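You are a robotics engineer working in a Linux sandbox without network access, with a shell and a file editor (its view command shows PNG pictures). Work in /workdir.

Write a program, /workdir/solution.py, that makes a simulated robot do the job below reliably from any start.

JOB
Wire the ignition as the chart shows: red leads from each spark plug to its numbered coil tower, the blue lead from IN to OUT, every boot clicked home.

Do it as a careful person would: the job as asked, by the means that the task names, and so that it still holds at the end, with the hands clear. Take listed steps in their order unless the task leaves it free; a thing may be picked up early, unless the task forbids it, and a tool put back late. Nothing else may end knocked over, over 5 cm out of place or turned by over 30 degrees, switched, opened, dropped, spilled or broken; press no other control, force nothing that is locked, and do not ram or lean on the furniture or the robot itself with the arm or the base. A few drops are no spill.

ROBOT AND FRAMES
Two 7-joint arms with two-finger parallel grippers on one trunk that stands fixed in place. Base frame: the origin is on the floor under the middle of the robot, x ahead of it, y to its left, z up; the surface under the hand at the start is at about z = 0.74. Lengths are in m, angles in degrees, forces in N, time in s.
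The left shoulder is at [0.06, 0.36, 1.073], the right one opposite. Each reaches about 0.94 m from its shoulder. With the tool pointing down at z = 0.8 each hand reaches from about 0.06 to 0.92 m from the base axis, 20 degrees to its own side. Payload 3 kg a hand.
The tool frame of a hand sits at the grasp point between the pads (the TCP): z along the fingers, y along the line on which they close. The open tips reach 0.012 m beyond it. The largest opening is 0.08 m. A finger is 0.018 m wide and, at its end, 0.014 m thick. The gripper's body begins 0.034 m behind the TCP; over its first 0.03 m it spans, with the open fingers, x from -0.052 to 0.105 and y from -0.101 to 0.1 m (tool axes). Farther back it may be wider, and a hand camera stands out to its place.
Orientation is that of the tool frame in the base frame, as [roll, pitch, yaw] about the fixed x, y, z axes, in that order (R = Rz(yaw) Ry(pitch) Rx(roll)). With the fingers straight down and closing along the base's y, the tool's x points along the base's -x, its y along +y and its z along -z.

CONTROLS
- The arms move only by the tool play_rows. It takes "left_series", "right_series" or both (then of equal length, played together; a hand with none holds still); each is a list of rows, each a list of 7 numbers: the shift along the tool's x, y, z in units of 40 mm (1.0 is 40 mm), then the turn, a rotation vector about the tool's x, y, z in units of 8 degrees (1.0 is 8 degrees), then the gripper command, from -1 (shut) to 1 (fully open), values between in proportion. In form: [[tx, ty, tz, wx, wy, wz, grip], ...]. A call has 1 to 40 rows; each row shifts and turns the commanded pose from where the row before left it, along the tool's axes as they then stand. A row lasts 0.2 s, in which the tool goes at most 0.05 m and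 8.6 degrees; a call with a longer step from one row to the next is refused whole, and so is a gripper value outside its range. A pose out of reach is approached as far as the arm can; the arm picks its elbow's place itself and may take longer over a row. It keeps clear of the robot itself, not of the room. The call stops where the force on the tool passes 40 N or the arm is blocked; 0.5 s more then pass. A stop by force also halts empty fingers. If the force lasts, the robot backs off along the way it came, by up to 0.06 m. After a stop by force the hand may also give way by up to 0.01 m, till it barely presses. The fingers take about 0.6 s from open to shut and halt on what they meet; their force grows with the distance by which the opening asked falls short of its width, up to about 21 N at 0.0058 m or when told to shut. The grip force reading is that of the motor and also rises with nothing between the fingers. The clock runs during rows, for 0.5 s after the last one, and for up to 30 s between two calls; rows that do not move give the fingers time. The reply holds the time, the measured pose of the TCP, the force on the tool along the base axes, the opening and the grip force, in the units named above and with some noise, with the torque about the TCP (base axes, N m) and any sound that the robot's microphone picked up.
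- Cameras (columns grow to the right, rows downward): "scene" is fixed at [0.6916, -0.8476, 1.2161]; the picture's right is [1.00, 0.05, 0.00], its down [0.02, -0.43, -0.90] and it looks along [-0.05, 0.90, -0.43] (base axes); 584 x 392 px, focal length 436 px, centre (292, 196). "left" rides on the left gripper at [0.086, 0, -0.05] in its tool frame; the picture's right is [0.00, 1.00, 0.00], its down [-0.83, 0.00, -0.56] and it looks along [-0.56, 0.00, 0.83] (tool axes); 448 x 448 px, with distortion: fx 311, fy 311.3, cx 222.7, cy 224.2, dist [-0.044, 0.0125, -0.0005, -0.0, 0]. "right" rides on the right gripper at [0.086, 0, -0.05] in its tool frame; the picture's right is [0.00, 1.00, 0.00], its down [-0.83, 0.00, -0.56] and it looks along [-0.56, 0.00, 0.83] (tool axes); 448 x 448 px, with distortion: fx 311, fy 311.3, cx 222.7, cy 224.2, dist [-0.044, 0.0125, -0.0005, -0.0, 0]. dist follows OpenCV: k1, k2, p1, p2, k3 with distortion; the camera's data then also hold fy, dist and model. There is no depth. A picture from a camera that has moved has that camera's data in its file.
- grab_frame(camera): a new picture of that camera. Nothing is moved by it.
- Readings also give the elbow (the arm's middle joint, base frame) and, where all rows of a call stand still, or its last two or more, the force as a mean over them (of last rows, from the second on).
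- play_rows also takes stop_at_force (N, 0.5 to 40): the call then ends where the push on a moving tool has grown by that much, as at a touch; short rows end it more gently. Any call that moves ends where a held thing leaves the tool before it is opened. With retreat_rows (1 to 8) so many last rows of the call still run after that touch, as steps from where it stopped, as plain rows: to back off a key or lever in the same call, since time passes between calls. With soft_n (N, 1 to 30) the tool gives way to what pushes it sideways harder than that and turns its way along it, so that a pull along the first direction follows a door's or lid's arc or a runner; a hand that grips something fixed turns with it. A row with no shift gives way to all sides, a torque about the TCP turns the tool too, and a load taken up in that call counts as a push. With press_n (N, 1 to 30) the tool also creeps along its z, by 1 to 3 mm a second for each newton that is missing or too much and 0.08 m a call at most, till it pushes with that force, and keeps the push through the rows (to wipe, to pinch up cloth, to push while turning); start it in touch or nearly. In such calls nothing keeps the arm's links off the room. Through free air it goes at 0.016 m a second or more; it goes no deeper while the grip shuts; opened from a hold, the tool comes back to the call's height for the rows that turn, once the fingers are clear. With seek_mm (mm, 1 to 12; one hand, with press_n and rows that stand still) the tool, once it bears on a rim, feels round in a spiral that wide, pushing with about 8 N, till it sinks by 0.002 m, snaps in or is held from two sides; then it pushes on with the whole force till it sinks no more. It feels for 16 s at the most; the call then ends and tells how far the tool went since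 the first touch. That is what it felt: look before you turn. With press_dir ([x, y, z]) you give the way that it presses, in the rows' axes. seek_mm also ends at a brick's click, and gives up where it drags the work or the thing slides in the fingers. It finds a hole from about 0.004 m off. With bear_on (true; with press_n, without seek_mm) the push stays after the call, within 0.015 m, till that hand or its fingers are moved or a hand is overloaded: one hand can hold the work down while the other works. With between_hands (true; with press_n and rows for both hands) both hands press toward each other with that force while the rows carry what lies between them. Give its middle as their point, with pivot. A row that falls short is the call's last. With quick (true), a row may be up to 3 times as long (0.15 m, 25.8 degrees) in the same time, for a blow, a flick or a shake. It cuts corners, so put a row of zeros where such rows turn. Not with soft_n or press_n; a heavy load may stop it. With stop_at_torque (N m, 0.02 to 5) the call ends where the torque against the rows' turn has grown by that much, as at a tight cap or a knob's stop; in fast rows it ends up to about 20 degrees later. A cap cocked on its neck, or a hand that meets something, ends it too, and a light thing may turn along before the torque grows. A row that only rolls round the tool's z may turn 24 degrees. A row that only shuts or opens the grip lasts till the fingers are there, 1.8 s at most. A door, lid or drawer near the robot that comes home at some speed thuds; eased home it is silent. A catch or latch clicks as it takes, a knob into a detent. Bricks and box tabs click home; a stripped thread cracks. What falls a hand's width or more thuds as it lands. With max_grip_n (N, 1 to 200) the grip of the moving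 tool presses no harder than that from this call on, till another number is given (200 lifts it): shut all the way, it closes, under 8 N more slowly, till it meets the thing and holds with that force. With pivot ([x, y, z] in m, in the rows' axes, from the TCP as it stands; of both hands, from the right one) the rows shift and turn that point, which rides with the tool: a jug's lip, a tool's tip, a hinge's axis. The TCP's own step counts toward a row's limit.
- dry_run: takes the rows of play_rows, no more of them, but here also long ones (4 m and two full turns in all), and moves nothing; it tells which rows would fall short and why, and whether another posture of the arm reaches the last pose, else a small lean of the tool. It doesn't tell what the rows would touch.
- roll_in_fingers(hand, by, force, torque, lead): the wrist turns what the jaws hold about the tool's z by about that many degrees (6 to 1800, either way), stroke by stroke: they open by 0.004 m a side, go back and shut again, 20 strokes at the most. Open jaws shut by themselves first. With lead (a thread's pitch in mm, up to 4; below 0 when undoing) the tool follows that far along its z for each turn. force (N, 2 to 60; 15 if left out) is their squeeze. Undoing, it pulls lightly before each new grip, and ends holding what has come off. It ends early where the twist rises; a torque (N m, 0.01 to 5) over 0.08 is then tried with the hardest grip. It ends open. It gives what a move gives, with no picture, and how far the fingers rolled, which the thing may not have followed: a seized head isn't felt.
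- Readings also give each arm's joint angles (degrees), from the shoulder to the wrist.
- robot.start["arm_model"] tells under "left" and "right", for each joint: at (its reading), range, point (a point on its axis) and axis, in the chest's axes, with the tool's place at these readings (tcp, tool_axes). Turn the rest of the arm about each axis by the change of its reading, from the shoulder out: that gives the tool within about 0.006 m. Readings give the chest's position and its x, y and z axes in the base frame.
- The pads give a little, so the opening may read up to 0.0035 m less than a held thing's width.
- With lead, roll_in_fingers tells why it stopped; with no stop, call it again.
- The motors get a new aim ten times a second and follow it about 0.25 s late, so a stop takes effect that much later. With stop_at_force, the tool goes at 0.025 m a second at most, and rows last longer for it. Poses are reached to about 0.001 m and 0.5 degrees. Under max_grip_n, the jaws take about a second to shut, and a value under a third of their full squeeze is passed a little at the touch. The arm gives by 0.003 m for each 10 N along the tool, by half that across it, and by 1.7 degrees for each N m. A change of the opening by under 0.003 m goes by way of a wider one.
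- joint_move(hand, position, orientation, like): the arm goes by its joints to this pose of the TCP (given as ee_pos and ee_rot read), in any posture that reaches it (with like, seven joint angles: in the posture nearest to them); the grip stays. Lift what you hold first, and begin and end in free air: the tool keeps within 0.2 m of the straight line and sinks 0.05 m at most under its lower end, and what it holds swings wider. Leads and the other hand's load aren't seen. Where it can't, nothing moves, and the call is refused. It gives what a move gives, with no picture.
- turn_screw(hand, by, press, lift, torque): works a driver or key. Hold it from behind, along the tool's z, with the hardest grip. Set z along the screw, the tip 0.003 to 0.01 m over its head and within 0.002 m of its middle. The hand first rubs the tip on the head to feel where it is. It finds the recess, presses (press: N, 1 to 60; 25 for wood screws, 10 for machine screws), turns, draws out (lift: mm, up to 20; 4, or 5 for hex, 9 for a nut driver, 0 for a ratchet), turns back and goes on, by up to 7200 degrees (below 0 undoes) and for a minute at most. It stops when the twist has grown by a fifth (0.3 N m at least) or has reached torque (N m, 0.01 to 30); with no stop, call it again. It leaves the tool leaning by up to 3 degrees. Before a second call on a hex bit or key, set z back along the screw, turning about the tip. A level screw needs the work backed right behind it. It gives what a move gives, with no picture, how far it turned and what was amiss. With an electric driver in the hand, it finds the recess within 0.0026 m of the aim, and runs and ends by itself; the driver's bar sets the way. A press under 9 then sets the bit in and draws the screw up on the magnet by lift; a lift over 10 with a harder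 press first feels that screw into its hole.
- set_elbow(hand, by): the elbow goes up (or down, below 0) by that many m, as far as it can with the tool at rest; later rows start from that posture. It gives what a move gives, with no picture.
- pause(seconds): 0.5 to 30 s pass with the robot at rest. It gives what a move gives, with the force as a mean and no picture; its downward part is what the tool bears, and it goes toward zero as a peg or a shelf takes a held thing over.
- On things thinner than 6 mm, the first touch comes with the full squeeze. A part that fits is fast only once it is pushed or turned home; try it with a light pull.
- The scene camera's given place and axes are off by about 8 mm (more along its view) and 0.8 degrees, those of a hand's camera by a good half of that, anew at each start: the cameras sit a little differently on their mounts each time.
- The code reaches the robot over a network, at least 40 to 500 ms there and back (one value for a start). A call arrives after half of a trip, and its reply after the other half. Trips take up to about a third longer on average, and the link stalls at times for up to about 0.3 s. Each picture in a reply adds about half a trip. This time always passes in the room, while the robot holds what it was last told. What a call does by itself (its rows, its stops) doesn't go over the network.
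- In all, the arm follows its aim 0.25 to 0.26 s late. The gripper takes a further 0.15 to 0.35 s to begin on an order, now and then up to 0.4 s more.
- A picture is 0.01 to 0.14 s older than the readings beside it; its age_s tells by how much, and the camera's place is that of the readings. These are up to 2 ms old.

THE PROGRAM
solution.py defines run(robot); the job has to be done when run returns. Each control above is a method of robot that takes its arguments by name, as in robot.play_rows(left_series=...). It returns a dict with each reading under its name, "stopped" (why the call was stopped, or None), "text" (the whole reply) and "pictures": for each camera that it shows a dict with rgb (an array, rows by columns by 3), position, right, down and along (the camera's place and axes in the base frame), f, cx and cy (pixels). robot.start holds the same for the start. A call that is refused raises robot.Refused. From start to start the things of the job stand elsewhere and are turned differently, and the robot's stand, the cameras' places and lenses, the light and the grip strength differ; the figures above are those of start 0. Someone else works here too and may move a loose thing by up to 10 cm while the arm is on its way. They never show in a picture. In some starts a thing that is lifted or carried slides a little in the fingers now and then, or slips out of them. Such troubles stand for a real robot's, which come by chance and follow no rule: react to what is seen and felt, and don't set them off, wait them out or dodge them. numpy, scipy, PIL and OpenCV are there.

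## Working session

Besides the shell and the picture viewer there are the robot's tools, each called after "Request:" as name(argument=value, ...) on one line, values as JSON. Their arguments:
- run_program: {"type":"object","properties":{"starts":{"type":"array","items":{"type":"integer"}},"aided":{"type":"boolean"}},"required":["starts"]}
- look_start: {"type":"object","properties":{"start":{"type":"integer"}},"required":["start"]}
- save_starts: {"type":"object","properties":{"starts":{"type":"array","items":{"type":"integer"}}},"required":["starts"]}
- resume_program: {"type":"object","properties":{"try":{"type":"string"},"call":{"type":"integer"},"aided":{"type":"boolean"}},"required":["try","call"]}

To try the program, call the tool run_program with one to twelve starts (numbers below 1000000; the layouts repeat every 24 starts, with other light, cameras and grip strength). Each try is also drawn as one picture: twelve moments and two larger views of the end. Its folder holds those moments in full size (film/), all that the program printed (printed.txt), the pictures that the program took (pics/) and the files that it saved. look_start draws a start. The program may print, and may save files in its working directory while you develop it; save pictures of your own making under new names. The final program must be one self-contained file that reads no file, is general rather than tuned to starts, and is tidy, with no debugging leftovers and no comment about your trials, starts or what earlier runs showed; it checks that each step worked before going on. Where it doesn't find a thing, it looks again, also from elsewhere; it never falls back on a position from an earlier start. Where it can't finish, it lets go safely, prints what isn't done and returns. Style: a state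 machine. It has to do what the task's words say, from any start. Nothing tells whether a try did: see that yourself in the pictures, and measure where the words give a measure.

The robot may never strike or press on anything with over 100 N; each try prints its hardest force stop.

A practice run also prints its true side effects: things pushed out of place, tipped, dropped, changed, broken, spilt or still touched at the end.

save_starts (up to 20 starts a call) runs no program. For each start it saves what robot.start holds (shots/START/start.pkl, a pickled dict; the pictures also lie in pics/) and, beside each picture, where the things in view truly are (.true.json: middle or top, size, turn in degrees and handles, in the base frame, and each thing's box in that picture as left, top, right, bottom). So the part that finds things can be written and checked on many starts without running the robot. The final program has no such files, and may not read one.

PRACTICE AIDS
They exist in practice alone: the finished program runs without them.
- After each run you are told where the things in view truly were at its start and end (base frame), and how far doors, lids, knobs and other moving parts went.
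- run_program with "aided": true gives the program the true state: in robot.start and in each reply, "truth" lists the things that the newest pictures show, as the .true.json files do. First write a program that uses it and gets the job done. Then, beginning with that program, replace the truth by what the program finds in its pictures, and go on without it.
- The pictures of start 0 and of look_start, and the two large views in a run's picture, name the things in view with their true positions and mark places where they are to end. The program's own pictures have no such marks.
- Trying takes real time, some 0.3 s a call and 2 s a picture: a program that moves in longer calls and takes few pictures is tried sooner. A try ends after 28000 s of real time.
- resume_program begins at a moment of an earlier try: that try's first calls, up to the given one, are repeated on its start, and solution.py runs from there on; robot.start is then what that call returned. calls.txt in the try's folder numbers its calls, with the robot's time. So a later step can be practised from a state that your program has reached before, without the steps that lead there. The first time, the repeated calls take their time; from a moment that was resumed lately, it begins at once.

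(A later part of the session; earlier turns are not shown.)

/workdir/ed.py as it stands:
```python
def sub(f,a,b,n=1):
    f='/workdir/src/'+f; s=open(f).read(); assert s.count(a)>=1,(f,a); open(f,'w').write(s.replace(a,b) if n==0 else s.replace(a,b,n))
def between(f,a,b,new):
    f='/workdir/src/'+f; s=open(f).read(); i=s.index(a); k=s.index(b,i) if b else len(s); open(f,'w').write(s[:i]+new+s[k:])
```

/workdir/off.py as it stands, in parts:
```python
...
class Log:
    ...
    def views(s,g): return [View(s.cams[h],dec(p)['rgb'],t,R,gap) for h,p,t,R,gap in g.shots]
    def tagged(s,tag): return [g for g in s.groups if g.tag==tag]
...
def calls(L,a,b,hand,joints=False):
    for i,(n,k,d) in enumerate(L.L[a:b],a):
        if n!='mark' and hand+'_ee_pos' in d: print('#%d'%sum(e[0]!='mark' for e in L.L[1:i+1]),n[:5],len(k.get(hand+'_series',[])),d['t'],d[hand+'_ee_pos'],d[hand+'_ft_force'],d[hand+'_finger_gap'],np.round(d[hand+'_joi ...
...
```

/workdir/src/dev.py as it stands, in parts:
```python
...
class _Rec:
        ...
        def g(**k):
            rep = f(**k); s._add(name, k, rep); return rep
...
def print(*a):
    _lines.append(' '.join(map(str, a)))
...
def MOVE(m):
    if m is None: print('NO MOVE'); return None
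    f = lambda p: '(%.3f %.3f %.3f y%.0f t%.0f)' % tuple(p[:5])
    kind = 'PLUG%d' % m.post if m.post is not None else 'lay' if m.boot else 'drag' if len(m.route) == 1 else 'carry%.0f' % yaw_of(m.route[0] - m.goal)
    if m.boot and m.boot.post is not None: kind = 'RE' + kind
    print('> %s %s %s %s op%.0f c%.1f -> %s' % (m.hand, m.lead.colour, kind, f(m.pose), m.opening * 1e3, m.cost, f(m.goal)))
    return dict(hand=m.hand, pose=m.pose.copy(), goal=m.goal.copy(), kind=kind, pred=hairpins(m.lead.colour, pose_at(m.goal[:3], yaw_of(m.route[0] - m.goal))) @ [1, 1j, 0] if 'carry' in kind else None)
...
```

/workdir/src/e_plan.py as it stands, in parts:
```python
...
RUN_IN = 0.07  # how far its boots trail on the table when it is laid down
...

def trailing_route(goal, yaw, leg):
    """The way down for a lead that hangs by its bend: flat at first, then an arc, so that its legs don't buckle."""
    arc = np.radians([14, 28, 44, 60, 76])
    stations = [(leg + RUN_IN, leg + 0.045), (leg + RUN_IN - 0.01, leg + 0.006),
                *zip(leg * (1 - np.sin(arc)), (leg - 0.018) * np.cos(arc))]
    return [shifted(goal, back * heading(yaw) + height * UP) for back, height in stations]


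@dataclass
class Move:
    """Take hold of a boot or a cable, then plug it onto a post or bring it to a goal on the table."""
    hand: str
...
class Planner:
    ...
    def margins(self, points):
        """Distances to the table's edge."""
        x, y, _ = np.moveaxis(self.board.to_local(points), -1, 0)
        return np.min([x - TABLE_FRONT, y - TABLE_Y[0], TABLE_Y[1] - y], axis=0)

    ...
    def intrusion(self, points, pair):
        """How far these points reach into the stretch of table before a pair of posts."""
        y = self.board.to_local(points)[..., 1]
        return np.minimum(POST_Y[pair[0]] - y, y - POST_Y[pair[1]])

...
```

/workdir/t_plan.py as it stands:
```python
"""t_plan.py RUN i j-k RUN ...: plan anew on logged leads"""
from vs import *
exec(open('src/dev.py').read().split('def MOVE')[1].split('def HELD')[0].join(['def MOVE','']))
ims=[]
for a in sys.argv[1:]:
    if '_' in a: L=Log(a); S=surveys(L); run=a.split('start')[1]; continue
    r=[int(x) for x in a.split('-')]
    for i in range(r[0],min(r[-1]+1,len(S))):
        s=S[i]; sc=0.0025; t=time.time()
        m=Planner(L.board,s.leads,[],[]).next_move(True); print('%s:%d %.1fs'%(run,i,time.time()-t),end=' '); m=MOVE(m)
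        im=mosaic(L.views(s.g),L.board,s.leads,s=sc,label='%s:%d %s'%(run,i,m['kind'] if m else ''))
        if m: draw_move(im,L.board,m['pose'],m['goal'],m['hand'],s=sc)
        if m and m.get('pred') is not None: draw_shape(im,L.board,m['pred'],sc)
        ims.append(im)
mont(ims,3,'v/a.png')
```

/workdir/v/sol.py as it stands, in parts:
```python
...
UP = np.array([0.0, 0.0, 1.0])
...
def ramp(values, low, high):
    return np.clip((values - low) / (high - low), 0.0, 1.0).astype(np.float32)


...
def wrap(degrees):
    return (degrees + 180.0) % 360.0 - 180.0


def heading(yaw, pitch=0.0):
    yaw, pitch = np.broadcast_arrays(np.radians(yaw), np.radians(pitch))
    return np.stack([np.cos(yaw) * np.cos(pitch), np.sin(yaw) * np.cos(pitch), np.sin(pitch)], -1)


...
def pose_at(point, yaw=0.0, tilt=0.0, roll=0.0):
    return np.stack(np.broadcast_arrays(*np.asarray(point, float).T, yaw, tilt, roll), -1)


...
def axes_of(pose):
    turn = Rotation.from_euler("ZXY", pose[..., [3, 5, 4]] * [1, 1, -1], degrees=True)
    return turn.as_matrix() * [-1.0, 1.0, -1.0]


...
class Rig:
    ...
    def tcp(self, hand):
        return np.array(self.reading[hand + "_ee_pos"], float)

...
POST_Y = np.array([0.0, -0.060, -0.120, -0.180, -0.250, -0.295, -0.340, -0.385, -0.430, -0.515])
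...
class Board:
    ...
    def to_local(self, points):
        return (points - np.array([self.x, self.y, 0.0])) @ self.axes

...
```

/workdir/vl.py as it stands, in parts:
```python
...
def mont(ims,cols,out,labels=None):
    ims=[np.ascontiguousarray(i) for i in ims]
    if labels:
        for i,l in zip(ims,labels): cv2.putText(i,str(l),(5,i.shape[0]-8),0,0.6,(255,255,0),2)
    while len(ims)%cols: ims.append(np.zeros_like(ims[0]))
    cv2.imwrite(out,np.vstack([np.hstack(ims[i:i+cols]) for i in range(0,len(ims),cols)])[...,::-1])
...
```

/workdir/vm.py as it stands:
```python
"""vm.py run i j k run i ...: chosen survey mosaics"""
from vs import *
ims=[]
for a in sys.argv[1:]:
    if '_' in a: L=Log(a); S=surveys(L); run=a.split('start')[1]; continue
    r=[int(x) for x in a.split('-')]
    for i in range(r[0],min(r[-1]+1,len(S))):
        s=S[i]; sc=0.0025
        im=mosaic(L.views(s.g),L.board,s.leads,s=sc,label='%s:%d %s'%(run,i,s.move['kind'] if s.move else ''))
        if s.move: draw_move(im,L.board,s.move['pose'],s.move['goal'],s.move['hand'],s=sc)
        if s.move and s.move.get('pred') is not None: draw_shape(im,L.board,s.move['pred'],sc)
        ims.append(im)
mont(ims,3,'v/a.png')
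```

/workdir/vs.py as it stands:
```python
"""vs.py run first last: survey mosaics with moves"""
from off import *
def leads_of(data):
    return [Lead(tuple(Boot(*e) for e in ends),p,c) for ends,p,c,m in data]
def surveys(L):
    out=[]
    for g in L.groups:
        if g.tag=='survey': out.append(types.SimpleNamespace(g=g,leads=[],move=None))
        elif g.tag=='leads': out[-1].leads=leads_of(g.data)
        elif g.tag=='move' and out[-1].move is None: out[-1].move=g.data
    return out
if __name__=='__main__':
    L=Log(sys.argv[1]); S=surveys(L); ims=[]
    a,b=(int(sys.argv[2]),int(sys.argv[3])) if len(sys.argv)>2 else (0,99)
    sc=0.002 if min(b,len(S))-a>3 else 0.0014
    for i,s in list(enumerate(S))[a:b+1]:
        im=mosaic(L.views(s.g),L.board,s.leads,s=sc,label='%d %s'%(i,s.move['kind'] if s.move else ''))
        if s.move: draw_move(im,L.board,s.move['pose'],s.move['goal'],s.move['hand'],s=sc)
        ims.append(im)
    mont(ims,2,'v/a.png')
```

View /workdir/v/a.png

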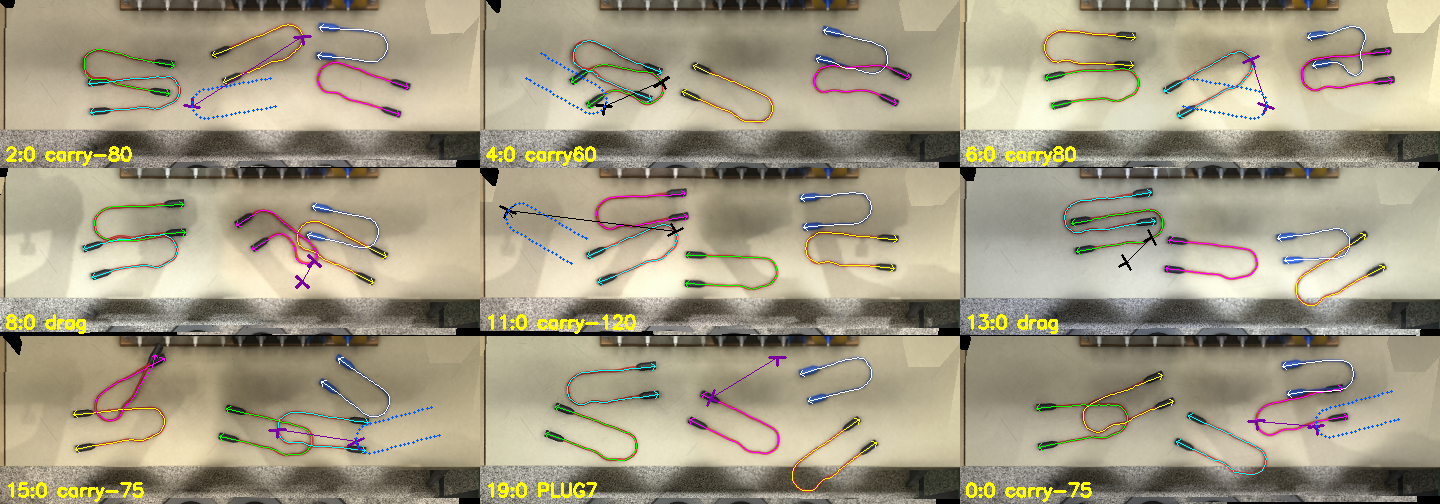

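```bash
cd /workdir && python - <<'E'
from ed import *
between('e_plan.py','def trailing_route(','@dataclass\nclass Move','''def trailing_route(goal, yaw, leg):
    """The way down for a lead that hangs by its bend: flat at first, then an arc, so that its legs don't buckle."""
    arc = np.radians([14, 28, 44, 60, 76])
    stations = [(leg + RUN_IN, leg + 0.045), (leg + RUN_IN - 0.01, leg + 0.006),
                *zip(leg * (1 - np.sin(arc)), (leg - 0.018) * np.cos(arc))]
    lean = 20 * np.sign(wrap(yaw - goal[..., 3]))
    return [goal + pose_at(back * heading(yaw) + height * UP, roll=lean * min(back / leg, 1.0))
            for back, height in stations]


''')
sub('e_plan.py','''        y = self.board.to_local(points)[..., 1]
        return np.minimum(POST_Y[pair[0]] - y, y - POST_Y[pair[1]])''','''        x, y, _ = np.moveaxis(self.board.to_local(points), -1, 0)
        return np.minimum(POST_Y[pair[0]] - y, y - POST_Y[pair[1]]) - 0.025 * ramp(x, -0.12, -0.18)''')
E
python t_plan.py 011_start2 0 011_start4 0 011_start6 0 011_start8 0 011_start11 0 011_start13 0 011_start15 0 011_start19 0 010_start0 0; python -c "
from off import *
r=trailing_route(pose_at([0.6,0,0.75],0),90,0.22); print(r[0], axes_of(r[0])[:,2])"; python build.py
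```

```text
2:0 2.2s > right red carry80 (0.758 -0.140 0.754 y5 t14) op20 c0.8 -> (0.585 -0.129 0.756 y-27 t14)
4:0 1.7s > right red PLUG7 (0.677 0.060 0.755 y67 t13) op36 c0.0 -> (0.796 -0.129 0.795 y0 t13)
6:0 2.2s > right red carry80 (0.702 -0.162 0.752 y25 t0) op20 c0.3 -> (0.585 -0.180 0.754 y-16 t0)
8:0 3.2s > right red drag (0.618 -0.170 0.762 y-42 t0) op20 c1.0 -> (0.566 -0.140 0.754 y-42 t0)
11:0 3.4s > left red carry45 (0.685 0.075 0.752 y18 t0) op20 c0.4 -> (0.605 0.296 0.754 y-50 t0)
13:0 2.4s > left red drag (0.677 0.136 0.752 y-62 t0) op20 c1.3 -> (0.613 0.199 0.754 y-62 t0)
15:0 2.6s > right red carry-75 (0.616 -0.128 0.752 y3 t0) op20 c1.3 -> (0.585 -0.325 0.754 y25 t0)
19:0 1.5s > right red PLUG7 (0.695 0.038 0.756 y64 t23) op36 c0.6 -> (0.796 -0.129 0.795 y-0 t23)
0:0 3.0s > right red carry-75 (0.637 -0.175 0.752 y6 t0) op20 c3.0 -> (0.605 -0.285 0.754 y8 t0)
[ 0.6    0.29   1.015  0.     0.    20.   ] [-0.      0.342  -0.9397]
1577 lines
```

Request:
run_program(starts=[0,3,5,8,11,13,15,19], aided=true)

```text
start 0: the program ran to its end; ended at 1104 s after 514 calls; force stops 0; side effects: none; picture: runs/013_start0/film.png
truly, at the start (base frame, m): red lead middle [0.638, 0.23, 0.748]; black lead boot middle [0.579, 0.347, 0.749], turned 11.0 degrees; black lead boot middle [0.673, 0.351, 0.75], turned 3.0 degrees; red lead middle [0.56, -0.119, 0.744]; black lead boot middle [0.579, 0.005, 0.749], turned -26.0 degrees; black lead boot middle [0.644, -0.026, 0.749], turned -25.0 degrees; red lead middle [0.656, -0.255, 0.744]; black lead boot middle [0.647, -0.377, 0.749], turned -171.0 degrees; black lead boot middle [0.718, -0.366, 0.749], turned -171.0 degrees; red lead middle [0.668, 0.18, 0.744]; black lead boot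 middle [0.68, 0.056, 0.749], turned -158.0 degrees; black lead boot middle [0.746, 0.084, 0.749], turned -157.0 degrees; blue lead middle [0.754, -0.362, 0.751]; blue lead boot middle [0.708, -0.275, 0.749], turned 10.0 degrees; blue lead boot middle [0.779, -0.263, 0.749], turned 10.0 degrees
truly, at the end (base frame, m): red lead middle [0.694, 0.005, 0.776]; black lead boot middle [0.788, 0.146, 0.795], turned -90.0 degrees; black lead boot middle [0.788, -0.134, 0.795], turned -90.0 degrees; red lead middle [0.691, -0.048, 0.774]; black lead boot middle [0.788, 0.086, 0.795], turned -90.0 degrees; black lead boot middle [0.788, -0.179, 0.795], turned -90.0 degrees; red lead middle [0.671, -0.037, 0.779]; black lead boot middle [0.788, -0.089, 0.795], turned -90.0 degrees; black lead boot middle [0.788, 0.026, 0.795], turned -90.0 degrees; red lead middle [0.686, 0.081, 0.777]; black lead boot middle [0.788, -0.044, 0.795], turned -90.0 degrees; black lead boot middle [0.788, 0.206, 0.795], turned -90.0 degrees; blue lead middle [0.696, -0.262, 0.785]; blue lead boot middle [0.788, -0.224, 0.795], turned -90.0 degrees; blue lead boot middle [0.788, -0.309, 0.795], turned -90.0 degrees
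END filled [0, 1, 2, 3, 4, 5, 6, 7, 8, 9] clicked [0, 1, 2, 3, 4, 5, 6, 7, 8, 9] moves 17 real 1227 cpu 213

start 3: the program ran to its end; ended at 1392 s after 584 calls; force stops 0; side effects: none; picture: runs/013_start3/film.png
truly, at the start (base frame, m): red lead middle [0.666, 0.187, 0.744]; black lead boot middle [0.645, 0.31, 0.749], turned -7.0 degrees; black lead boot middle [0.717, 0.301, 0.749], turned -7.0 degrees; red lead middle [0.613, -0.14, 0.747]; black lead boot middle [0.58, -0.017, 0.749], turned 1.0 degrees; black lead boot middle [0.648, -0.024, 0.749], turned 1.0 degrees; red lead middle [0.641, -0.285, 0.746]; black lead boot middle [0.604, -0.404, 0.749], turned 179.0 degrees; black lead boot middle [0.679, -0.404, 0.749], turned -179.0 degrees; red lead middle [0.743, 0.331, 0.744]; black lead boot middle [0.676, 0.226, 0.749], turned 164.0 degrees; black lead boot middle [0.745, 0.206, 0.749], turned 164.0 degrees; blue lead middle [0.738, -0.238, 0.744]; blue lead boot middle [0.697, -0.146, 0.749], turned 3.0 degrees; blue lead boot middle [0.769, -0.142, 0.749], turned 3.0 degrees
truly, at the end (base frame, m): red lead middle [0.691, 0.003, 0.775]; black lead boot middle [0.788, -0.129, 0.795], turned -90.0 degrees; red lead middle [0.671, 0.02, 0.781]; red lead middle [0.686, 0.131, 0.783]; black lead boot middle [0.788, 0.256, 0.795], turned 90.0 degrees; red lead middle [0.693, 0.055, 0.778]; black lead boot middle [0.788, -0.084, 0.795], turned -90.0 degrees; black lead boot middle [0.788, 0.196, 0.795], turned -90.0 degrees; blue lead middle [0.696, -0.218, 0.781]; blue lead boot middle [0.788, -0.174, 0.795], turned -90.0 degrees; blue lead boot middle [0.788, -0.259, 0.795], turned -90.0 degrees
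END filled [0, 1, 2, 3, 4, 5, 6, 7, 8, 9] clicked [0, 1, 2, 3, 4, 5, 6, 7, 8, 9] moves 19 real 1441 cpu 242

start 5: the program ran to its end; ended at 1203 s after 487 calls; force stops 0; side effects: none; picture: runs/013_start5/film.png
truly, at the start (base frame, m): red lead middle [0.545, 0.167, 0.744]; black lead boot middle [0.569, 0.289, 0.749], turned -28.0 degrees; black lead boot middle [0.633, 0.256, 0.749], turned -28.0 degrees; red lead middle [0.564, -0.052, 0.744]; black lead boot middle [0.572, 0.072, 0.749], turned -20.0 degrees; black lead boot middle [0.64, 0.047, 0.749], turned -20.0 degrees; red lead middle [0.663, -0.271, 0.746]; black lead boot middle [0.58, -0.365, 0.749], turned 154.0 degrees; black lead boot middle [0.644, -0.393, 0.749], turned 154.0 degrees; red lead middle [0.713, 0.395, 0.744]; black lead boot middle [0.682, 0.274, 0.749], turned -178.0 degrees; black lead boot middle [0.754, 0.277, 0.749], turned -178.0 degrees; blue lead middle [0.657, -0.202, 0.745]; blue lead boot middle [0.68, -0.106, 0.749], turned -35.0 degrees; blue lead boot middle [0.741, -0.144, 0.75], turned -37.0 degrees
truly, at the end (base frame, m): red lead middle [0.687, 0.13, 0.778]; black lead boot middle [0.788, 0.256, 0.795], turned -90.0 degrees; black lead boot middle [0.788, 0.006, 0.795], turned -90.0 degrees; red lead middle [0.691, 0.003, 0.775]; black lead boot middle [0.788, 0.136, 0.795], turned -90.0 degrees; black lead boot middle [0.788, -0.129, 0.795], turned -90.0 degrees; red lead middle [0.671, 0.018, 0.783]; black lead boot middle [0.788, 0.076, 0.795], turned 90.0 degrees; black lead boot middle [0.788, -0.039, 0.795], turned 90.0 degrees; red lead middle [0.693, 0.055, 0.778]; black lead boot middle [0.788, -0.084, 0.795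], turned -90.0 degrees; black lead boot middle [0.788, 0.196, 0.795], turned -90.0 degrees; blue lead middle [0.696, -0.218, 0.781]; blue lead boot middle [0.788, -0.174, 0.795], turned -90.0 degrees; blue lead boot middle [0.788, -0.259, 0.795], turned -90.0 degrees
END filled [0, 1, 2, 3, 4, 5, 6, 7, 8, 9] clicked [0, 1, 2, 3, 4, 5, 6, 7, 8, 9] moves 16 real 1230 cpu 201

start 8: the program ran to its end; ended at 1769 s after 727 calls; force stops 0; side effects: ig lead2 a on the floor; ig lead2 b on the floor; picture: runs/013_start8/film.png
truly, at the start (base frame, m): red lead middle [0.642, 0.257, 0.744]; black lead boot middle [0.586, 0.363, 0.749], turned 17.0 degrees; black lead boot middle [0.655, 0.385, 0.749], turned 17.0 degrees; red lead middle [0.677, -0.109, 0.751]; black lead boot middle [0.661, -0.034, 0.749], turned 34.0 degrees; black lead boot middle [0.721, 0.006, 0.749], turned 33.0 degrees; red lead middle [0.662, -0.206, 0.744]; black lead boot middle [0.576, -0.296, 0.749], turned 153.0 degrees; black lead boot middle [0.64, -0.329, 0.749], turned 153.0 degrees; red lead middle [0.717, 0.298, 0.744]; black lead boot middle [0.689, 0.177, 0.749], turned -176.0 degrees; black lead boot middle [0.761, 0.181, 0.749], turned -176.0 degrees; blue lead middle [0.694, -0.274, 0.744]; blue lead boot middle [0.679, -0.175, 0.749], turned -12.0 degrees; blue lead boot middle [0.749, -0.189, 0.749], turned -12.0 degrees
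truly, at the end (base frame, m): red lead middle [0.694, 0.059, 0.779]; black lead boot middle [0.788, 0.196, 0.795], turned -90.0 degrees; black lead boot middle [0.788, -0.084, 0.795], turned -90.0 degrees; red lead middle [0.438, 0.137, 0.009]; black lead boot middle [0.509, 0.102, 0.009], turned -99.0 degrees; black lead boot middle [0.515, 0.043, 0.009], turned -86.0 degrees; red lead middle [0.691, 0.004, 0.775]; black lead boot middle [0.788, -0.129, 0.795], turned -90.0 degrees; black lead boot middle [0.788, 0.136, 0.795], turned -90.0 degrees; red lead middle [0.686, 0.131, 0.778]; black lead boot middle [0.788, 0.006, 0.795], turned -90.0 degrees; black lead boot middle [0.788, 0.256, 0.795], turned -90.0 degrees; blue lead middle [0.696, -0.218, 0.781]; blue lead boot middle [0.788, -0.174, 0.795], turned -90.0 degrees; blue lead boot middle [0.788, -0.259, 0.795], turned -90.0 degrees
END filled [0, 1, 2, 4, 6, 7, 8, 9] clicked [0, 1, 2, 4, 6, 7, 8, 9] moves 23 real 1688 cpu 341

start 11: the program ran to its end; ended at 1104 s after 479 calls; force stops 0; side effects: ig lead4 a on the floor; ig lead4 b on the floor; picture: runs/013_start11/film.png
truly, at the start (base frame, m): red lead middle [0.654, 0.151, 0.744]; black lead boot middle [0.573, 0.247, 0.749], turned 23.0 degrees; black lead boot middle [0.639, 0.275, 0.749], turned 23.0 degrees; red lead middle [0.592, -0.092, 0.744]; black lead boot middle [0.561, 0.028, 0.749], turned -2.0 degrees; black lead boot middle [0.633, 0.025, 0.749], turned -2.0 degrees; red lead middle [0.649, -0.33, 0.744]; black lead boot middle [0.603, -0.446, 0.749], turned 175.0 degrees; black lead boot middle [0.675, -0.452, 0.749], turned 175.0 degrees; red lead middle [0.743, 0.192, 0.744]; black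 lead boot middle [0.726, 0.071, 0.749], turned -171.0 degrees; black lead boot middle [0.786, 0.076, 0.749], turned -176.0 degrees; blue lead middle [0.751, -0.355, 0.744]; blue lead boot middle [0.705, -0.266, 0.749], turned 6.0 degrees; blue lead boot middle [0.777, -0.258, 0.749], turned 6.0 degrees
truly, at the end (base frame, m): red lead middle [0.693, 0.005, 0.779]; black lead boot middle [0.788, 0.146, 0.795], turned -90.0 degrees; black lead boot middle [0.788, -0.134, 0.795], turned -90.0 degrees; red lead middle [0.691, -0.047, 0.775]; black lead boot middle [0.788, 0.086, 0.795], turned -90.0 degrees; black lead boot middle [0.788, -0.179, 0.795], turned -90.0 degrees; red lead middle [0.686, 0.081, 0.778]; black lead boot middle [0.788, -0.044, 0.795], turned -90.0 degrees; black lead boot middle [0.788, 0.206, 0.795], turned -90.0 degrees; red lead middle [0.41, -0.067, 0.013]; black lead boot middle [0.497, 0.015, 0.009], turned 115.0 degrees; black lead boot middle [0.53, -0.034, 0.009], turned 121.0 degrees; blue lead middle [0.696, -0.268, 0.781]; blue lead boot middle [0.788, -0.224, 0.795], turned -90.0 degrees; blue lead boot middle [0.788, -0.309, 0.795], turned -90.0 degrees
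END filled [0, 1, 2, 4, 6, 7, 8, 9] clicked [0, 1, 2, 4, 6, 7, 8, 9] moves 13 real 1200 cpu 227

start 13: the program ran to its end; ended at 1265 s after 609 calls; force stops 0; side effects: none; picture: runs/013_start13/film.png
truly, at the start (base frame, m): red lead middle [0.703, 0.191, 0.744]; black lead boot middle [0.647, 0.303, 0.749], turned 10.0 degrees; black lead boot middle [0.718, 0.315, 0.749], turned 10.0 degrees; red lead middle [0.619, -0.042, 0.744]; black lead boot middle [0.597, 0.08, 0.749], turned -7.0 degrees; black lead boot middle [0.668, 0.072, 0.749], turned -7.0 degrees; red lead middle [0.572, -0.298, 0.746]; black lead boot middle [0.594, -0.422, 0.749], turned -152.0 degrees; black lead boot middle [0.672, -0.377, 0.75], turned -145.0 degrees; red lead middle [0.735, 0.274, 0.744]; black lead boot middle [0.715, 0.151, 0.749], turned -172.0 degrees; black lead boot middle [0.787, 0.161, 0.749], turned -173.0 degrees; blue lead middle [0.662, -0.301, 0.744]; blue lead boot middle [0.621, -0.216, 0.749], turned 4.0 degrees; blue lead boot middle [0.679, -0.2, 0.749], turned 7.0 degrees
truly, at the end (base frame, m): red lead middle [0.694, 0.055, 0.776]; black lead boot middle [0.788, 0.196, 0.795], turned -90.0 degrees; black lead boot middle [0.788, -0.084, 0.795], turned -90.0 degrees; red lead middle [0.691, 0.002, 0.774]; black lead boot middle [0.788, 0.136, 0.795], turned -90.0 degrees; black lead boot middle [0.788, -0.129, 0.795], turned -90.0 degrees; red lead middle [0.671, 0.02, 0.778]; black lead boot middle [0.788, -0.039, 0.795], turned -90.0 degrees; black lead boot middle [0.788, 0.076, 0.795], turned -90.0 degrees; red lead middle [0.687, 0.13, 0.777]; black lead boot middle [0.788, 0.006, 0.795], turned -90.0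 degrees; black lead boot middle [0.788, 0.256, 0.795], turned -90.0 degrees; blue lead middle [0.696, -0.218, 0.781]; blue lead boot middle [0.788, -0.174, 0.795], turned -90.0 degrees; blue lead boot middle [0.788, -0.259, 0.795], turned -90.0 degrees
END filled [0, 1, 2, 3, 4, 5, 6, 7, 8, 9] clicked [0, 1, 2, 3, 4, 5, 6, 7, 8, 9] moves 21 real 1394 cpu 266

start 15: the program ran to its end; ended at 1083 s after 464 calls; force stops 0; side effects: none; picture: runs/013_start15/film.png
truly, at the start (base frame, m): red lead middle [0.63, 0.238, 0.744]; black lead boot middle [0.573, 0.353, 0.749], turned 10.0 degrees; black lead boot middle [0.657, 0.359, 0.749], turned 6.0 degrees; red lead middle [0.601, -0.131, 0.746]; black lead boot middle [0.596, -0.006, 0.749], turned -14.0 degrees; black lead boot middle [0.665, -0.024, 0.749], turned -14.0 degrees; red lead middle [0.617, -0.209, 0.746]; black lead boot middle [0.567, -0.324, 0.749], turned 174.0 degrees; black lead boot middle [0.639, -0.331, 0.749], turned 173.0 degrees; red lead middle [0.709, 0.26, 0.749]; black lead boot middle [0.792, 0.177, 0.766], turned -122.0 degrees; black lead boot middle [0.785, 0.176, 0.749], turned -153.0 degrees; blue lead middle [0.698, -0.354, 0.744]; blue lead boot middle [0.723, -0.256, 0.749], turned -35.0 degrees; blue lead boot middle [0.781, -0.298, 0.749], turned -35.0 degrees
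truly, at the end (base frame, m): red lead middle [0.694, 0.005, 0.777]; black lead boot middle [0.788, 0.146, 0.795], turned -90.0 degrees; black lead boot middle [0.788, -0.134, 0.795], turned -90.0 degrees; red lead middle [0.691, -0.047, 0.774]; black lead boot middle [0.788, 0.086, 0.795], turned -90.0 degrees; black lead boot middle [0.788, -0.179, 0.795], turned -90.0 degrees; red lead middle [0.671, -0.03, 0.779]; black lead boot middle [0.788, -0.089, 0.795], turned -90.0 degrees; black lead boot middle [0.788, 0.026, 0.795], turned -90.0 degrees; red lead middle [0.686, 0.081, 0.777]; black lead boot middle [0.788, -0.044, 0.795], turned -90.0 degrees; black lead boot middle [0.788, 0.206, 0.795], turned -90.0 degrees; blue lead middle [0.696, -0.268, 0.78]; blue lead boot middle [0.788, -0.224, 0.795], turned -90.0 degrees; blue lead boot middle [0.788, -0.309, 0.795], turned -90.0 degrees
END filled [0, 1, 2, 3, 4, 5, 6, 7, 8, 9] clicked [0, 1, 2, 3, 4, 5, 6, 7, 8, 9] moves 15 real 1178 cpu 191

start 19: the program ran to its end; ended at 1039 s after 490 calls; force stops 0; side effects: none; picture: runs/013_start19/film.png
truly, at the start (base frame, m): red lead middle [0.592, 0.306, 0.744]; black lead boot middle [0.599, 0.43, 0.749], turned -20.0 degrees; black lead boot middle [0.667, 0.405, 0.749], turned -20.0 degrees; red lead middle [0.612, -0.051, 0.744]; black lead boot middle [0.632, 0.072, 0.749], turned -26.0 degrees; black lead boot middle [0.696, 0.04, 0.749], turned -26.0 degrees; red lead middle [0.53, -0.237, 0.743]; black lead boot middle [0.572, -0.354, 0.749], turned -144.0 degrees; black lead boot middle [0.63, -0.312, 0.749], turned -144.0 degrees; red lead middle [0.725, 0.316, 0.744]; black lead boot middle [0.702, 0.194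, 0.749], turned -174.0 degrees; black lead boot middle [0.774, 0.202, 0.749], turned -174.0 degrees; blue lead middle [0.755, -0.306, 0.744]; blue lead boot middle [0.693, -0.227, 0.749], turned 17.0 degrees; blue lead boot middle [0.762, -0.206, 0.749], turned 17.0 degrees
truly, at the end (base frame, m): red lead middle [0.694, 0.055, 0.777]; black lead boot middle [0.788, 0.196, 0.795], turned -90.0 degrees; black lead boot middle [0.788, -0.084, 0.795], turned -90.0 degrees; red lead middle [0.691, 0.002, 0.774]; black lead boot middle [0.788, 0.136, 0.795], turned -90.0 degrees; black lead boot middle [0.788, -0.129, 0.795], turned -90.0 degrees; red lead middle [0.671, 0.019, 0.779]; black lead boot middle [0.788, -0.039, 0.795], turned -90.0 degrees; black lead boot middle [0.788, 0.076, 0.795], turned -90.0 degrees; red lead middle [0.686, 0.131, 0.777]; black lead boot middle [0.788, 0.006, 0.795], turned -90.0 degrees; black lead boot middle [0.788, 0.256, 0.795], turned -90.0 degrees; blue lead middle [0.696, -0.218, 0.781]; blue lead boot middle [0.788, -0.174, 0.795], turned -90.0 degrees; blue lead boot middle [0.788, -0.259, 0.795], turned -90.0 degrees
END filled [0, 1, 2, 3, 4, 5, 6, 7, 8, 9] clicked [0, 1, 2, 3, 4, 5, 6, 7, 8, 9] moves 16 real 1140 cpu 189
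```

```bash
cd /workdir; cp -r src /tmp/src_013; cat > brief.sh <<'E'
#!/bin/bash
# brief.sh RUN...: moves and troubles
for r in "$@"; do echo "== $r"; grep -E "^S|^>|again|back|NO MOVE|REFUSED|thud|pop|END|tug|behind|Trace|Error" runs/$r/say.txt | sed -E 's/^(S[0-9]+) t=[0-9]+ /\1 /; s/ 0\.7[0-9]+ y/ y/g; s/0\.([0-9])/.\1/g; s/ op[0-9]+//; s/r\[P[0-9],P[0-9]\]c[0-9]+ //g; s/(PLUG[0-9].*) -> .*/\1/' | awk '/^S[0-9]/{printf "\n"} {printf "%s ", $0}'; echo; done
E
chmod +x brief.sh; ./brief.sh 013_start8 013_start11; python vm.py 013_start8 0-17
```

```text
== 013_start8

S0 #32 r[.99,.97]c11 r[.99,.97]c12 r[1.00,.98]c17 r[1.00,.96]c18 b[.97,.94]c14 > right red carry45 (.627 -.175 y-8 t0) c3.4 -> (.604 -.554 y-36 t0) 
S1 #57 r[.98,.97]c15 r[.99,.97]c15 r[.99,.98]c18 r[.90,.90]c19 b[.97,.94]c14 > right red drag (.650 -.140 y56 t0) c2.3 -> (.650 -.080 y56 t0) 
S2 #82 r[.99,.98]c11 r[.98,.95]c11 r[1.00,.87]c17 r[.95,.91]c20 b[.95,.92]c18 > right red carry-80 (.698 -.072 y-29 t0) c.2 -> (.585 .136 y6 t0) 
S3 #107 r[.99,.98]c11 r[.98,.97]c11 r[.95,.90]c16 r[.90,.89]c19 b[.99,.91]c13 > left red PLUG2 (.671 -.046 y-74 t13) c.0 
S4 #138 r[.94,.88]c11 r[.98,.96]c11 r[P2,.98]c12 r[.92,.90]c20 b[.99,.93]c13 > right red PLUG7 (.583 -.059 y92 t-13) c.6 
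S5 #170 r[.99,.96]c11 r[.98,.97]c11 r[.91,.90]c20 b[.98,.92]c14 > left red carry45 (.655 .174 y12 t0) c3.9 -> (.585 .346 y-45 t0) 
S6 #195 r[.97,.93]c14 r[1.01,.96]c15 r[.90,.89]c20 b[.99,.92]c13 > left red carry75 (.582 .344 y-49 t0) c1.3 -> (.565 -.044 y-16 t0) 
S7 #220 r[.99,.92]c14 r[1.00,.96]c16 r[.92,.90]c20 b[1.00,.96]c13 > right red PLUG6 (.669 .128 y81 t13) c3.5 right hand, red lead: something is in the fingers' way; looking again 
S8 #240 r[.98,.91]c14 r[.99,.95]c16 r[.94,.91]c20 b[.99,.93]c13 > right red PLUG6 (.669 .127 y82 t13) c4.5 
S9 #273 r[P6,1.00]c14 r[1.01,.95]c16 r[.90,.89]c19 b[.99,.94]c13 > left red PLUG1 (.578 .146 y-84 t-13) c.6 
S10 #301 r[.86,.79]c16 r[.91,.90]c19 b[.98,.92]c14 > left red carry75 (.690 .367 y13 t0) c.9 -> (.565 .006 y-193 t0) 
S11 #327 r[.95,.92]c16 r[.90,.90]c19 b[.98,.95]c13 > right red PLUG4 (.649 .192 y77 t23) c1.0 
S12 #360 r[P4,.97]c12 r[.95,.90]c20 b[.98,.92]c13 > left red PLUG0 (.576 .203 y90 t8) c.6 
S13 #391 r[.94,.91]c20 b[.99,.93]c13 > right red carry-75 (.608 -.558 y-9 t0) c1.7 -> (.565 .056 y211 t0) 
S14 #417 r[.96,.90]c18 b[1.00,.94]c13 > right red carry-80 (.543 .050 y68 t0) c.9 -> (.575 .076 y43 t0) 
S15 #442 r[.90,.89]c17 b[.99,.95]c13 > right red carry-75 (.571 .077 y36 t0) c1.0 -> (.565 .036 y44 t0) 
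S16 #467 r[.96,.86]c17 b[1.00,.95]c13 > right red carry-75 (.561 .034 y44 t0) c1.1 -> (.565 .056 y50 t0) 
S17 #492 r[.94,.77]c17 b[.99,.93]c13 > right red carry-80 (.565 .058 y43 t0) c1.5 -> (.585 .036 y45 t0) 
S18 #517 r[.98,.96]c15 b[1.00,.96]c13 > left red carry-80 (.590 .041 y30 t0) c1.7 -> (.565 .096 y39 t0) 
S19 #542 r[.77,.00]c29 b[.99,.93]c13 > left red drag (.544 .104 y-36 t0) c1.7 -> (.657 .218 y-36 t0)   heard ['thud'] 
S20 #567 b[.98,.92]c14 NO MOVE 
S21 #579 b[1.00,.95]c14 > right blue carry80 (.670 -.312 y-31 t0) c.4 -> (.594 -.279 y-16 t0) 
S22 #604 b[1.03,.95]c12 NO MOVE 
S23 #616 b[1.02,.98]c11 > right blue PLUG9 (.663 -.152 y78 t13) c.0 
S24 #646 b[P9,1.00]c12 > right blue PLUG8 (.595 -.105 y99 t13) c.0 
S25 #677 b[P8,P9]c12 NO MOVE 
S26 #689 b[P8,P9]c12 NO MOVE 
S27 #701 b[P8,P9]c11 NO MOVE 
S28 #713 b[P8,P9]c12 NO MOVE 
S29 #725 b[P8,P9]c10 NO MOVE END filled [0, 1, 2, 4, 6, 7, 8, 9] clicked [0, 1, 2, 4, 6, 7, 8, 9] moves 23 
== 013_start11

S0 #32 r[.99,.92]c15 r[1.02,1.01]c16 r[.92,.86]c17 r[.94,.88]c18 b[.91,.84]c19 > left red carry45 (.690 .076 y23 t0) c.5 -> (.585 .296 y-46 t0) 
S1 #57 r[.94,.94]c16 r[.99,.90]c16 r[.91,.85]c17 r[.96,.92]c18 b[.90,.82]c18 > right red PLUG7 (.639 .021 y84 t13) c.0 
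S2 #89 r[P7,1.08]c14 r[.95,.92]c16 r[.91,.87]c17 r[.93,.88]c17 b[.92,.84]c17 > left red PLUG2 (.561 .021 y-85 t-13) c.6 
S3 #120 r[.97,.93]c15 r[.78,.74]c16 r[.93,.87]c17 b[.91,.85]c18 > left red carry75 (.732 .270 y11 t0) c1.4 -> (.564 -.094 y-191 t0)   heard ['thud', 'thud'] 
S4 #146 r[.98,.93]c15 r[.95,.91]c17 b[.90,.71]c17 > left red carry75 (.580 .299 y-53 t0) c1.1 -> (.564 -.094 y-19 t0) 
S5 #171 r[1.00,.93]c15 r[.94,.90]c18 b[.91,.84]c17 > right red PLUG6 (.670 .079 y71 t13) c1.0 
S6 #201 r[P6,1.01]c12 r[.95,.90]c17 b[.92,.85]c18 > left red PLUG1 (.557 .086 y-83 t-13) c.6 
S7 #234 r[.95,.90]c17 b[.91,.00]c27 > right red carry80 (.656 -.249 y-9 t0) c1.6 -> (.575 -.064 y166 t0) 
S8 #259 r[.98,.92]c15 b[.89,.83]c19 > right red PLUG4 (.644 .121 y83 t13) c.9 
S9 #289 r[P4,.99]c14 b[.85,.00]c28 > left red PLUG0 (.556 .135 y-85 t-13) c.6 
S10 #319 b[.89,.81]c18 NO MOVE 
S11 #331 b[.91,.91]c18 > right blue carry80 (.760 -.405 y4 t0) c.6 -> (.594 -.329 y-11 t0) 
S12 #356 b[1.01,.94]c12 NO MOVE 
S13 #368 b[1.00,.97]c11 > right blue PLUG9 (.657 -.200 y79 t13) c.0 
S14 #399 b[P9,1.00]c12 > right blue PLUG8 (.599 -.154 y97 t13) c.1 
S15 #429 b[P8,P9]c11 NO MOVE 
S16 #441 b[P8,P9]c12 NO MOVE 
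S17 #453 b[P8,P9]c11 NO MOVE 
S18 #465 b[P8,P9]c11 NO MOVE 
S19 #477 b[P8,P9]c11 NO MOVE END filled [0, 1, 2, 4, 6, 7, 8, 9] clicked [0, 1, 2, 4, 6, 7, 8, 9] moves 13 
```

View /workdir/v/a.png

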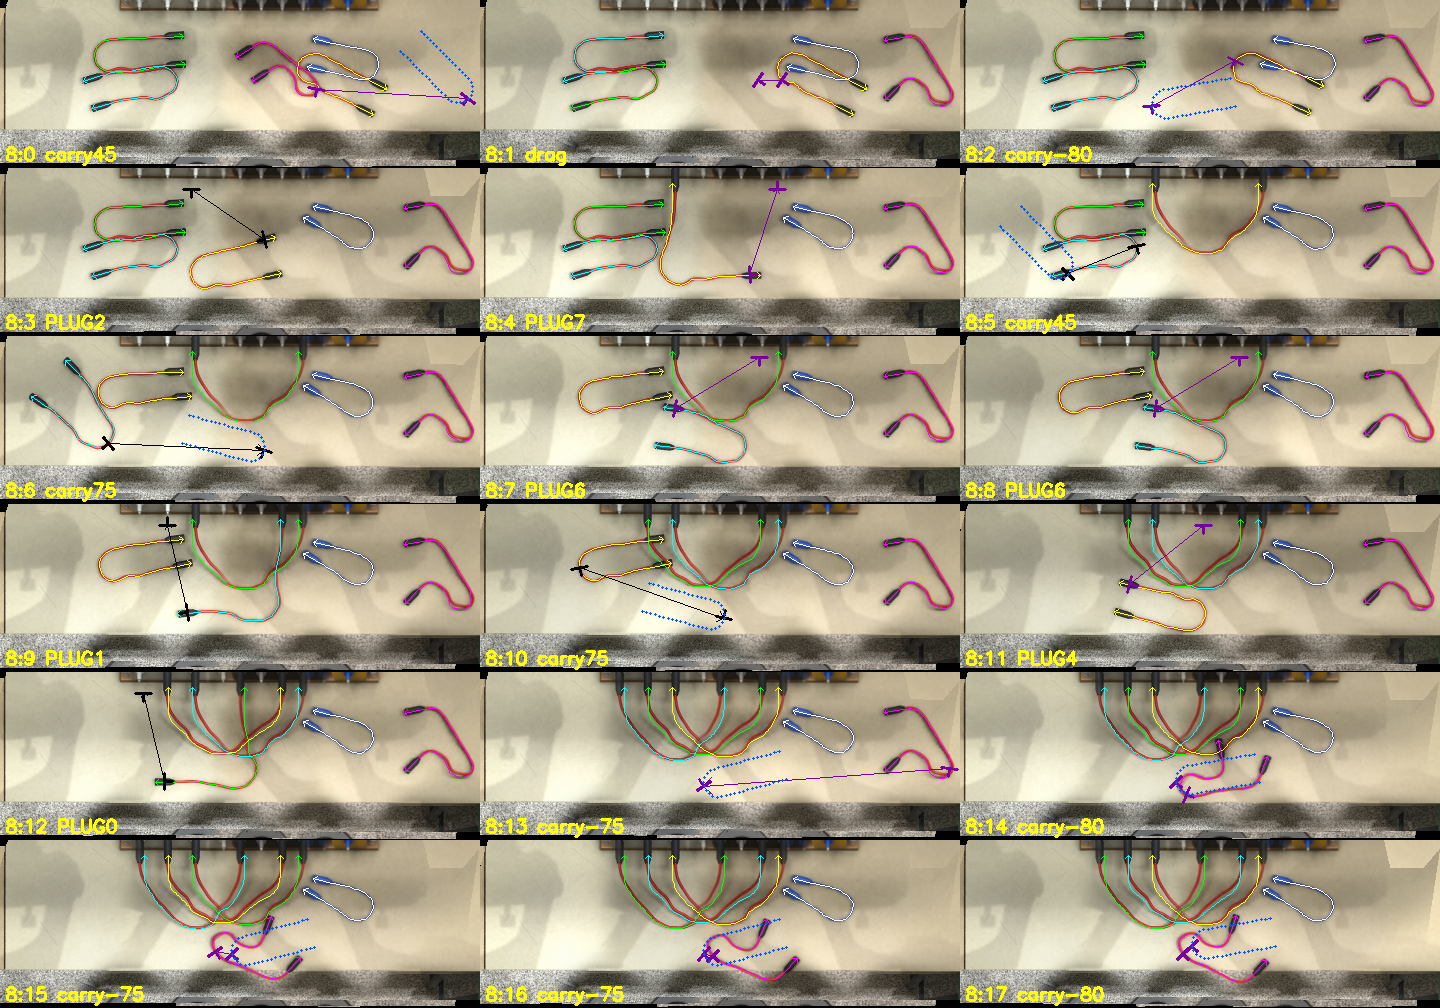

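```bash
cd /workdir
python - <<'E'
from off import *
L=Log('013_start11')
gs=[g for g in L.groups if g.tag=='move']
calls(L,gs[3].i,gs[4].i,'left')
E
python vm.py 013_start8 18-20 013_start11 0-5
```

```text
#121 joint 0 286.9 [0.6513, 0.3758, 1.0325] [0.3, 0.5, 0.4] 0.0801    
#122 joint 0 288.8 [0.7318, 0.27, 0.9099] [-0.7, 0.0, -0.1] 0.0801    
#123 play_ 8 291.2 [0.732, 0.2705, 0.8126] [-0.5, -1.0, -0.3] 0.0202    
#125 play_ 16 295.8 [0.7322, 0.2693, 0.7528] [0.5, 0.1, 0.3] 0.0202    
#126 play_ 2 297.6 [0.7323, 0.2692, 0.7526] [0.1, 0.3, 0.3] 0.0055    
#127 play_ 40 306.4 [0.6423, 0.1926, 1.0275] [-0.4, 0.0, -0.1] 0.0054    
#128 play_ 3 307.8 [0.6424, 0.1928, 1.0273] [-0.4, -0.1, -1.3] 0.0054    
#129 play_ 22 313.1 [0.5656, -0.0941, 0.78] [-0.5, -0.2, 0.1] 0.0054    
#130 play_ 8 315.5 [0.5659, -0.0943, 0.7542] [-0.3, -0.1, 1.6] 0.0054    
#131 play_ 2 317.1 [0.5658, -0.0945, 0.7546] [-0.3, -0.2, 0.1] 0.0477    
#132 play_ 5 319.0 [0.5656, -0.0939, 0.7847] [-0.5, -0.4, 0.4] 0.0477    
#133 play_ 5 320.8 [0.5656, -0.0949, 0.9098] [0.1, 0.4, 0.6] 0.0477    
#134 joint 0 325.9 [0.5251, 0.016, 0.9949] [-0.2, -0.7, -0.3] 0.0477    
#135 play_ 4 327.5 [0.5255, 0.0159, 0.9953] [0.0, 0.4, 0.1] 0.0797    
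#138 play_ 8 331.0 [0.6512, 0.136, 1.0325] [0.4, 1.2, -0.1] 0.0797   thud, thud 
#141 play_ 8 334.4 [0.5249, 0.2555, 0.9958] [0.1, 0.4, -0.4] 0.0797    
#144 play_ 8 337.8 [0.6522, 0.3757, 1.0339] [-0.4, -0.3, -0.2] 0.0797    
```

View /workdir/v/a.png

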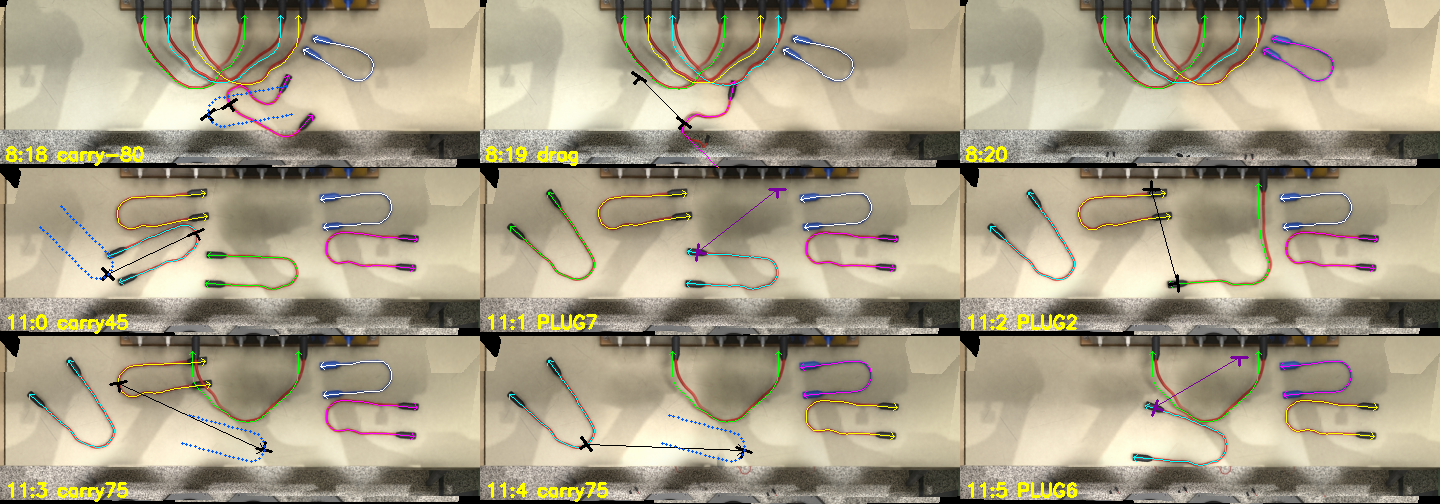

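```bash
cd /workdir && python - <<'E'
from vs import *
L=Log('013_start8')
gs=[g for g in L.groups if g.tag=='move']
calls(L,gs[19].i,gs[20].i,'left')
S=surveys(L); V=L.views(S[19].g)
ims=[v.rgb.astype(np.uint8)[::-1,::-1] for v in V if abs(v.tcp[1]-0.06)<0.1][:2]
ims+=[L.views([g for g in L.tagged('hover') if g.i>gs[19].i][0])[0].rgb.astype(np.uint8)[::-1,::-1]]
L=Log('013_start11'); S=surveys(L); V=L.views(S[4].g)
ims+=[V[0].rgb.astype(np.uint8)[::-1,::-1]]
mont(ims,4,'v/a.png')
E
grep -n "" runs/013_start11/calls.txt | sed -n 124,134p
```

```text
#543 joint 0 1378.2 [0.6519, 0.4266, 1.0324] [-0.4, 0.1, 0.6] 0.0797    
#544 joint 0 1380.4 [0.5437, 0.104, 0.9105] [-0.1, 0.7, 0.2] 0.0797    
#545 play_ 7 1382.8 [0.5441, 0.1048, 0.8199] [1.6, -0.2, -0.9] 0.0195    
#547 play_ 16 1387.5 [0.5435, 0.1038, 0.7608] [0.1, 0.1, -0.4] 0.0195    
#548 play_ 2 1389.6 [0.5434, 0.1037, 0.7607] [-0.7, -0.9, 0.5] 0.0055    
#549 play_ 10 1392.5 [0.6576, 0.2171, 0.7854] [-1.7, -0.7, 0.1] 0.0055    
#550 play_ 1 1393.6 [0.6575, 0.2166, 0.7796] [-0.4, -0.8, -0.3] 0.0055    
#551 play_ 8 1396.1 [0.6571, 0.2173, 0.7547] [-0.4, -0.4, 1.1] 0.0055    
#552 play_ 2 1398.4 [0.657, 0.2173, 0.7547] [0.1, 0.7, 0.7] 0.048    
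#553 play_ 5 1400.3 [0.657, 0.2169, 0.7842] [0.0, -1.1, -0.6] 0.048    
#554 play_ 5 1402.2 [0.6568, 0.2165, 0.9089] [-2.8, -0.2, -4.9] 0.0485    
#555 joint 0 1404.7 [0.5249, 0.0656, 0.995] [-0.6, 0.8, -0.6] 0.0481    
#556 play_ 4 1406.5 [0.5254, 0.066, 0.9949] [-0.3, -0.3, 1.0] 0.0798   thud 
#559 play_ 8 1410.2 [0.6509, 0.186, 1.0327] [-0.2, -0.6, -0.2] 0.0798    
#562 play_ 8 1414.0 [0.5244, 0.3053, 0.9955] [0.4, 0.8, 0.2] 0.0798    
#565 play_ 8 1417.8 [0.6518, 0.4254, 1.0326] [-0.5, -0.6, 0.4] 0.0798    
124:124 291.5 s grab_frame
125:125 295.8 s play_rows
126:126 297.6 s play_rows
127:127 306.4 s play_rows
128:128 307.8 s play_rows
129:129 313.1 s play_rows
130:130 315.5 s play_rows
131:131 317.1 s play_rows
132:132 319.0 s play_rows
133:133 320.8 s play_rows
134:134 325.9 s joint_move
```

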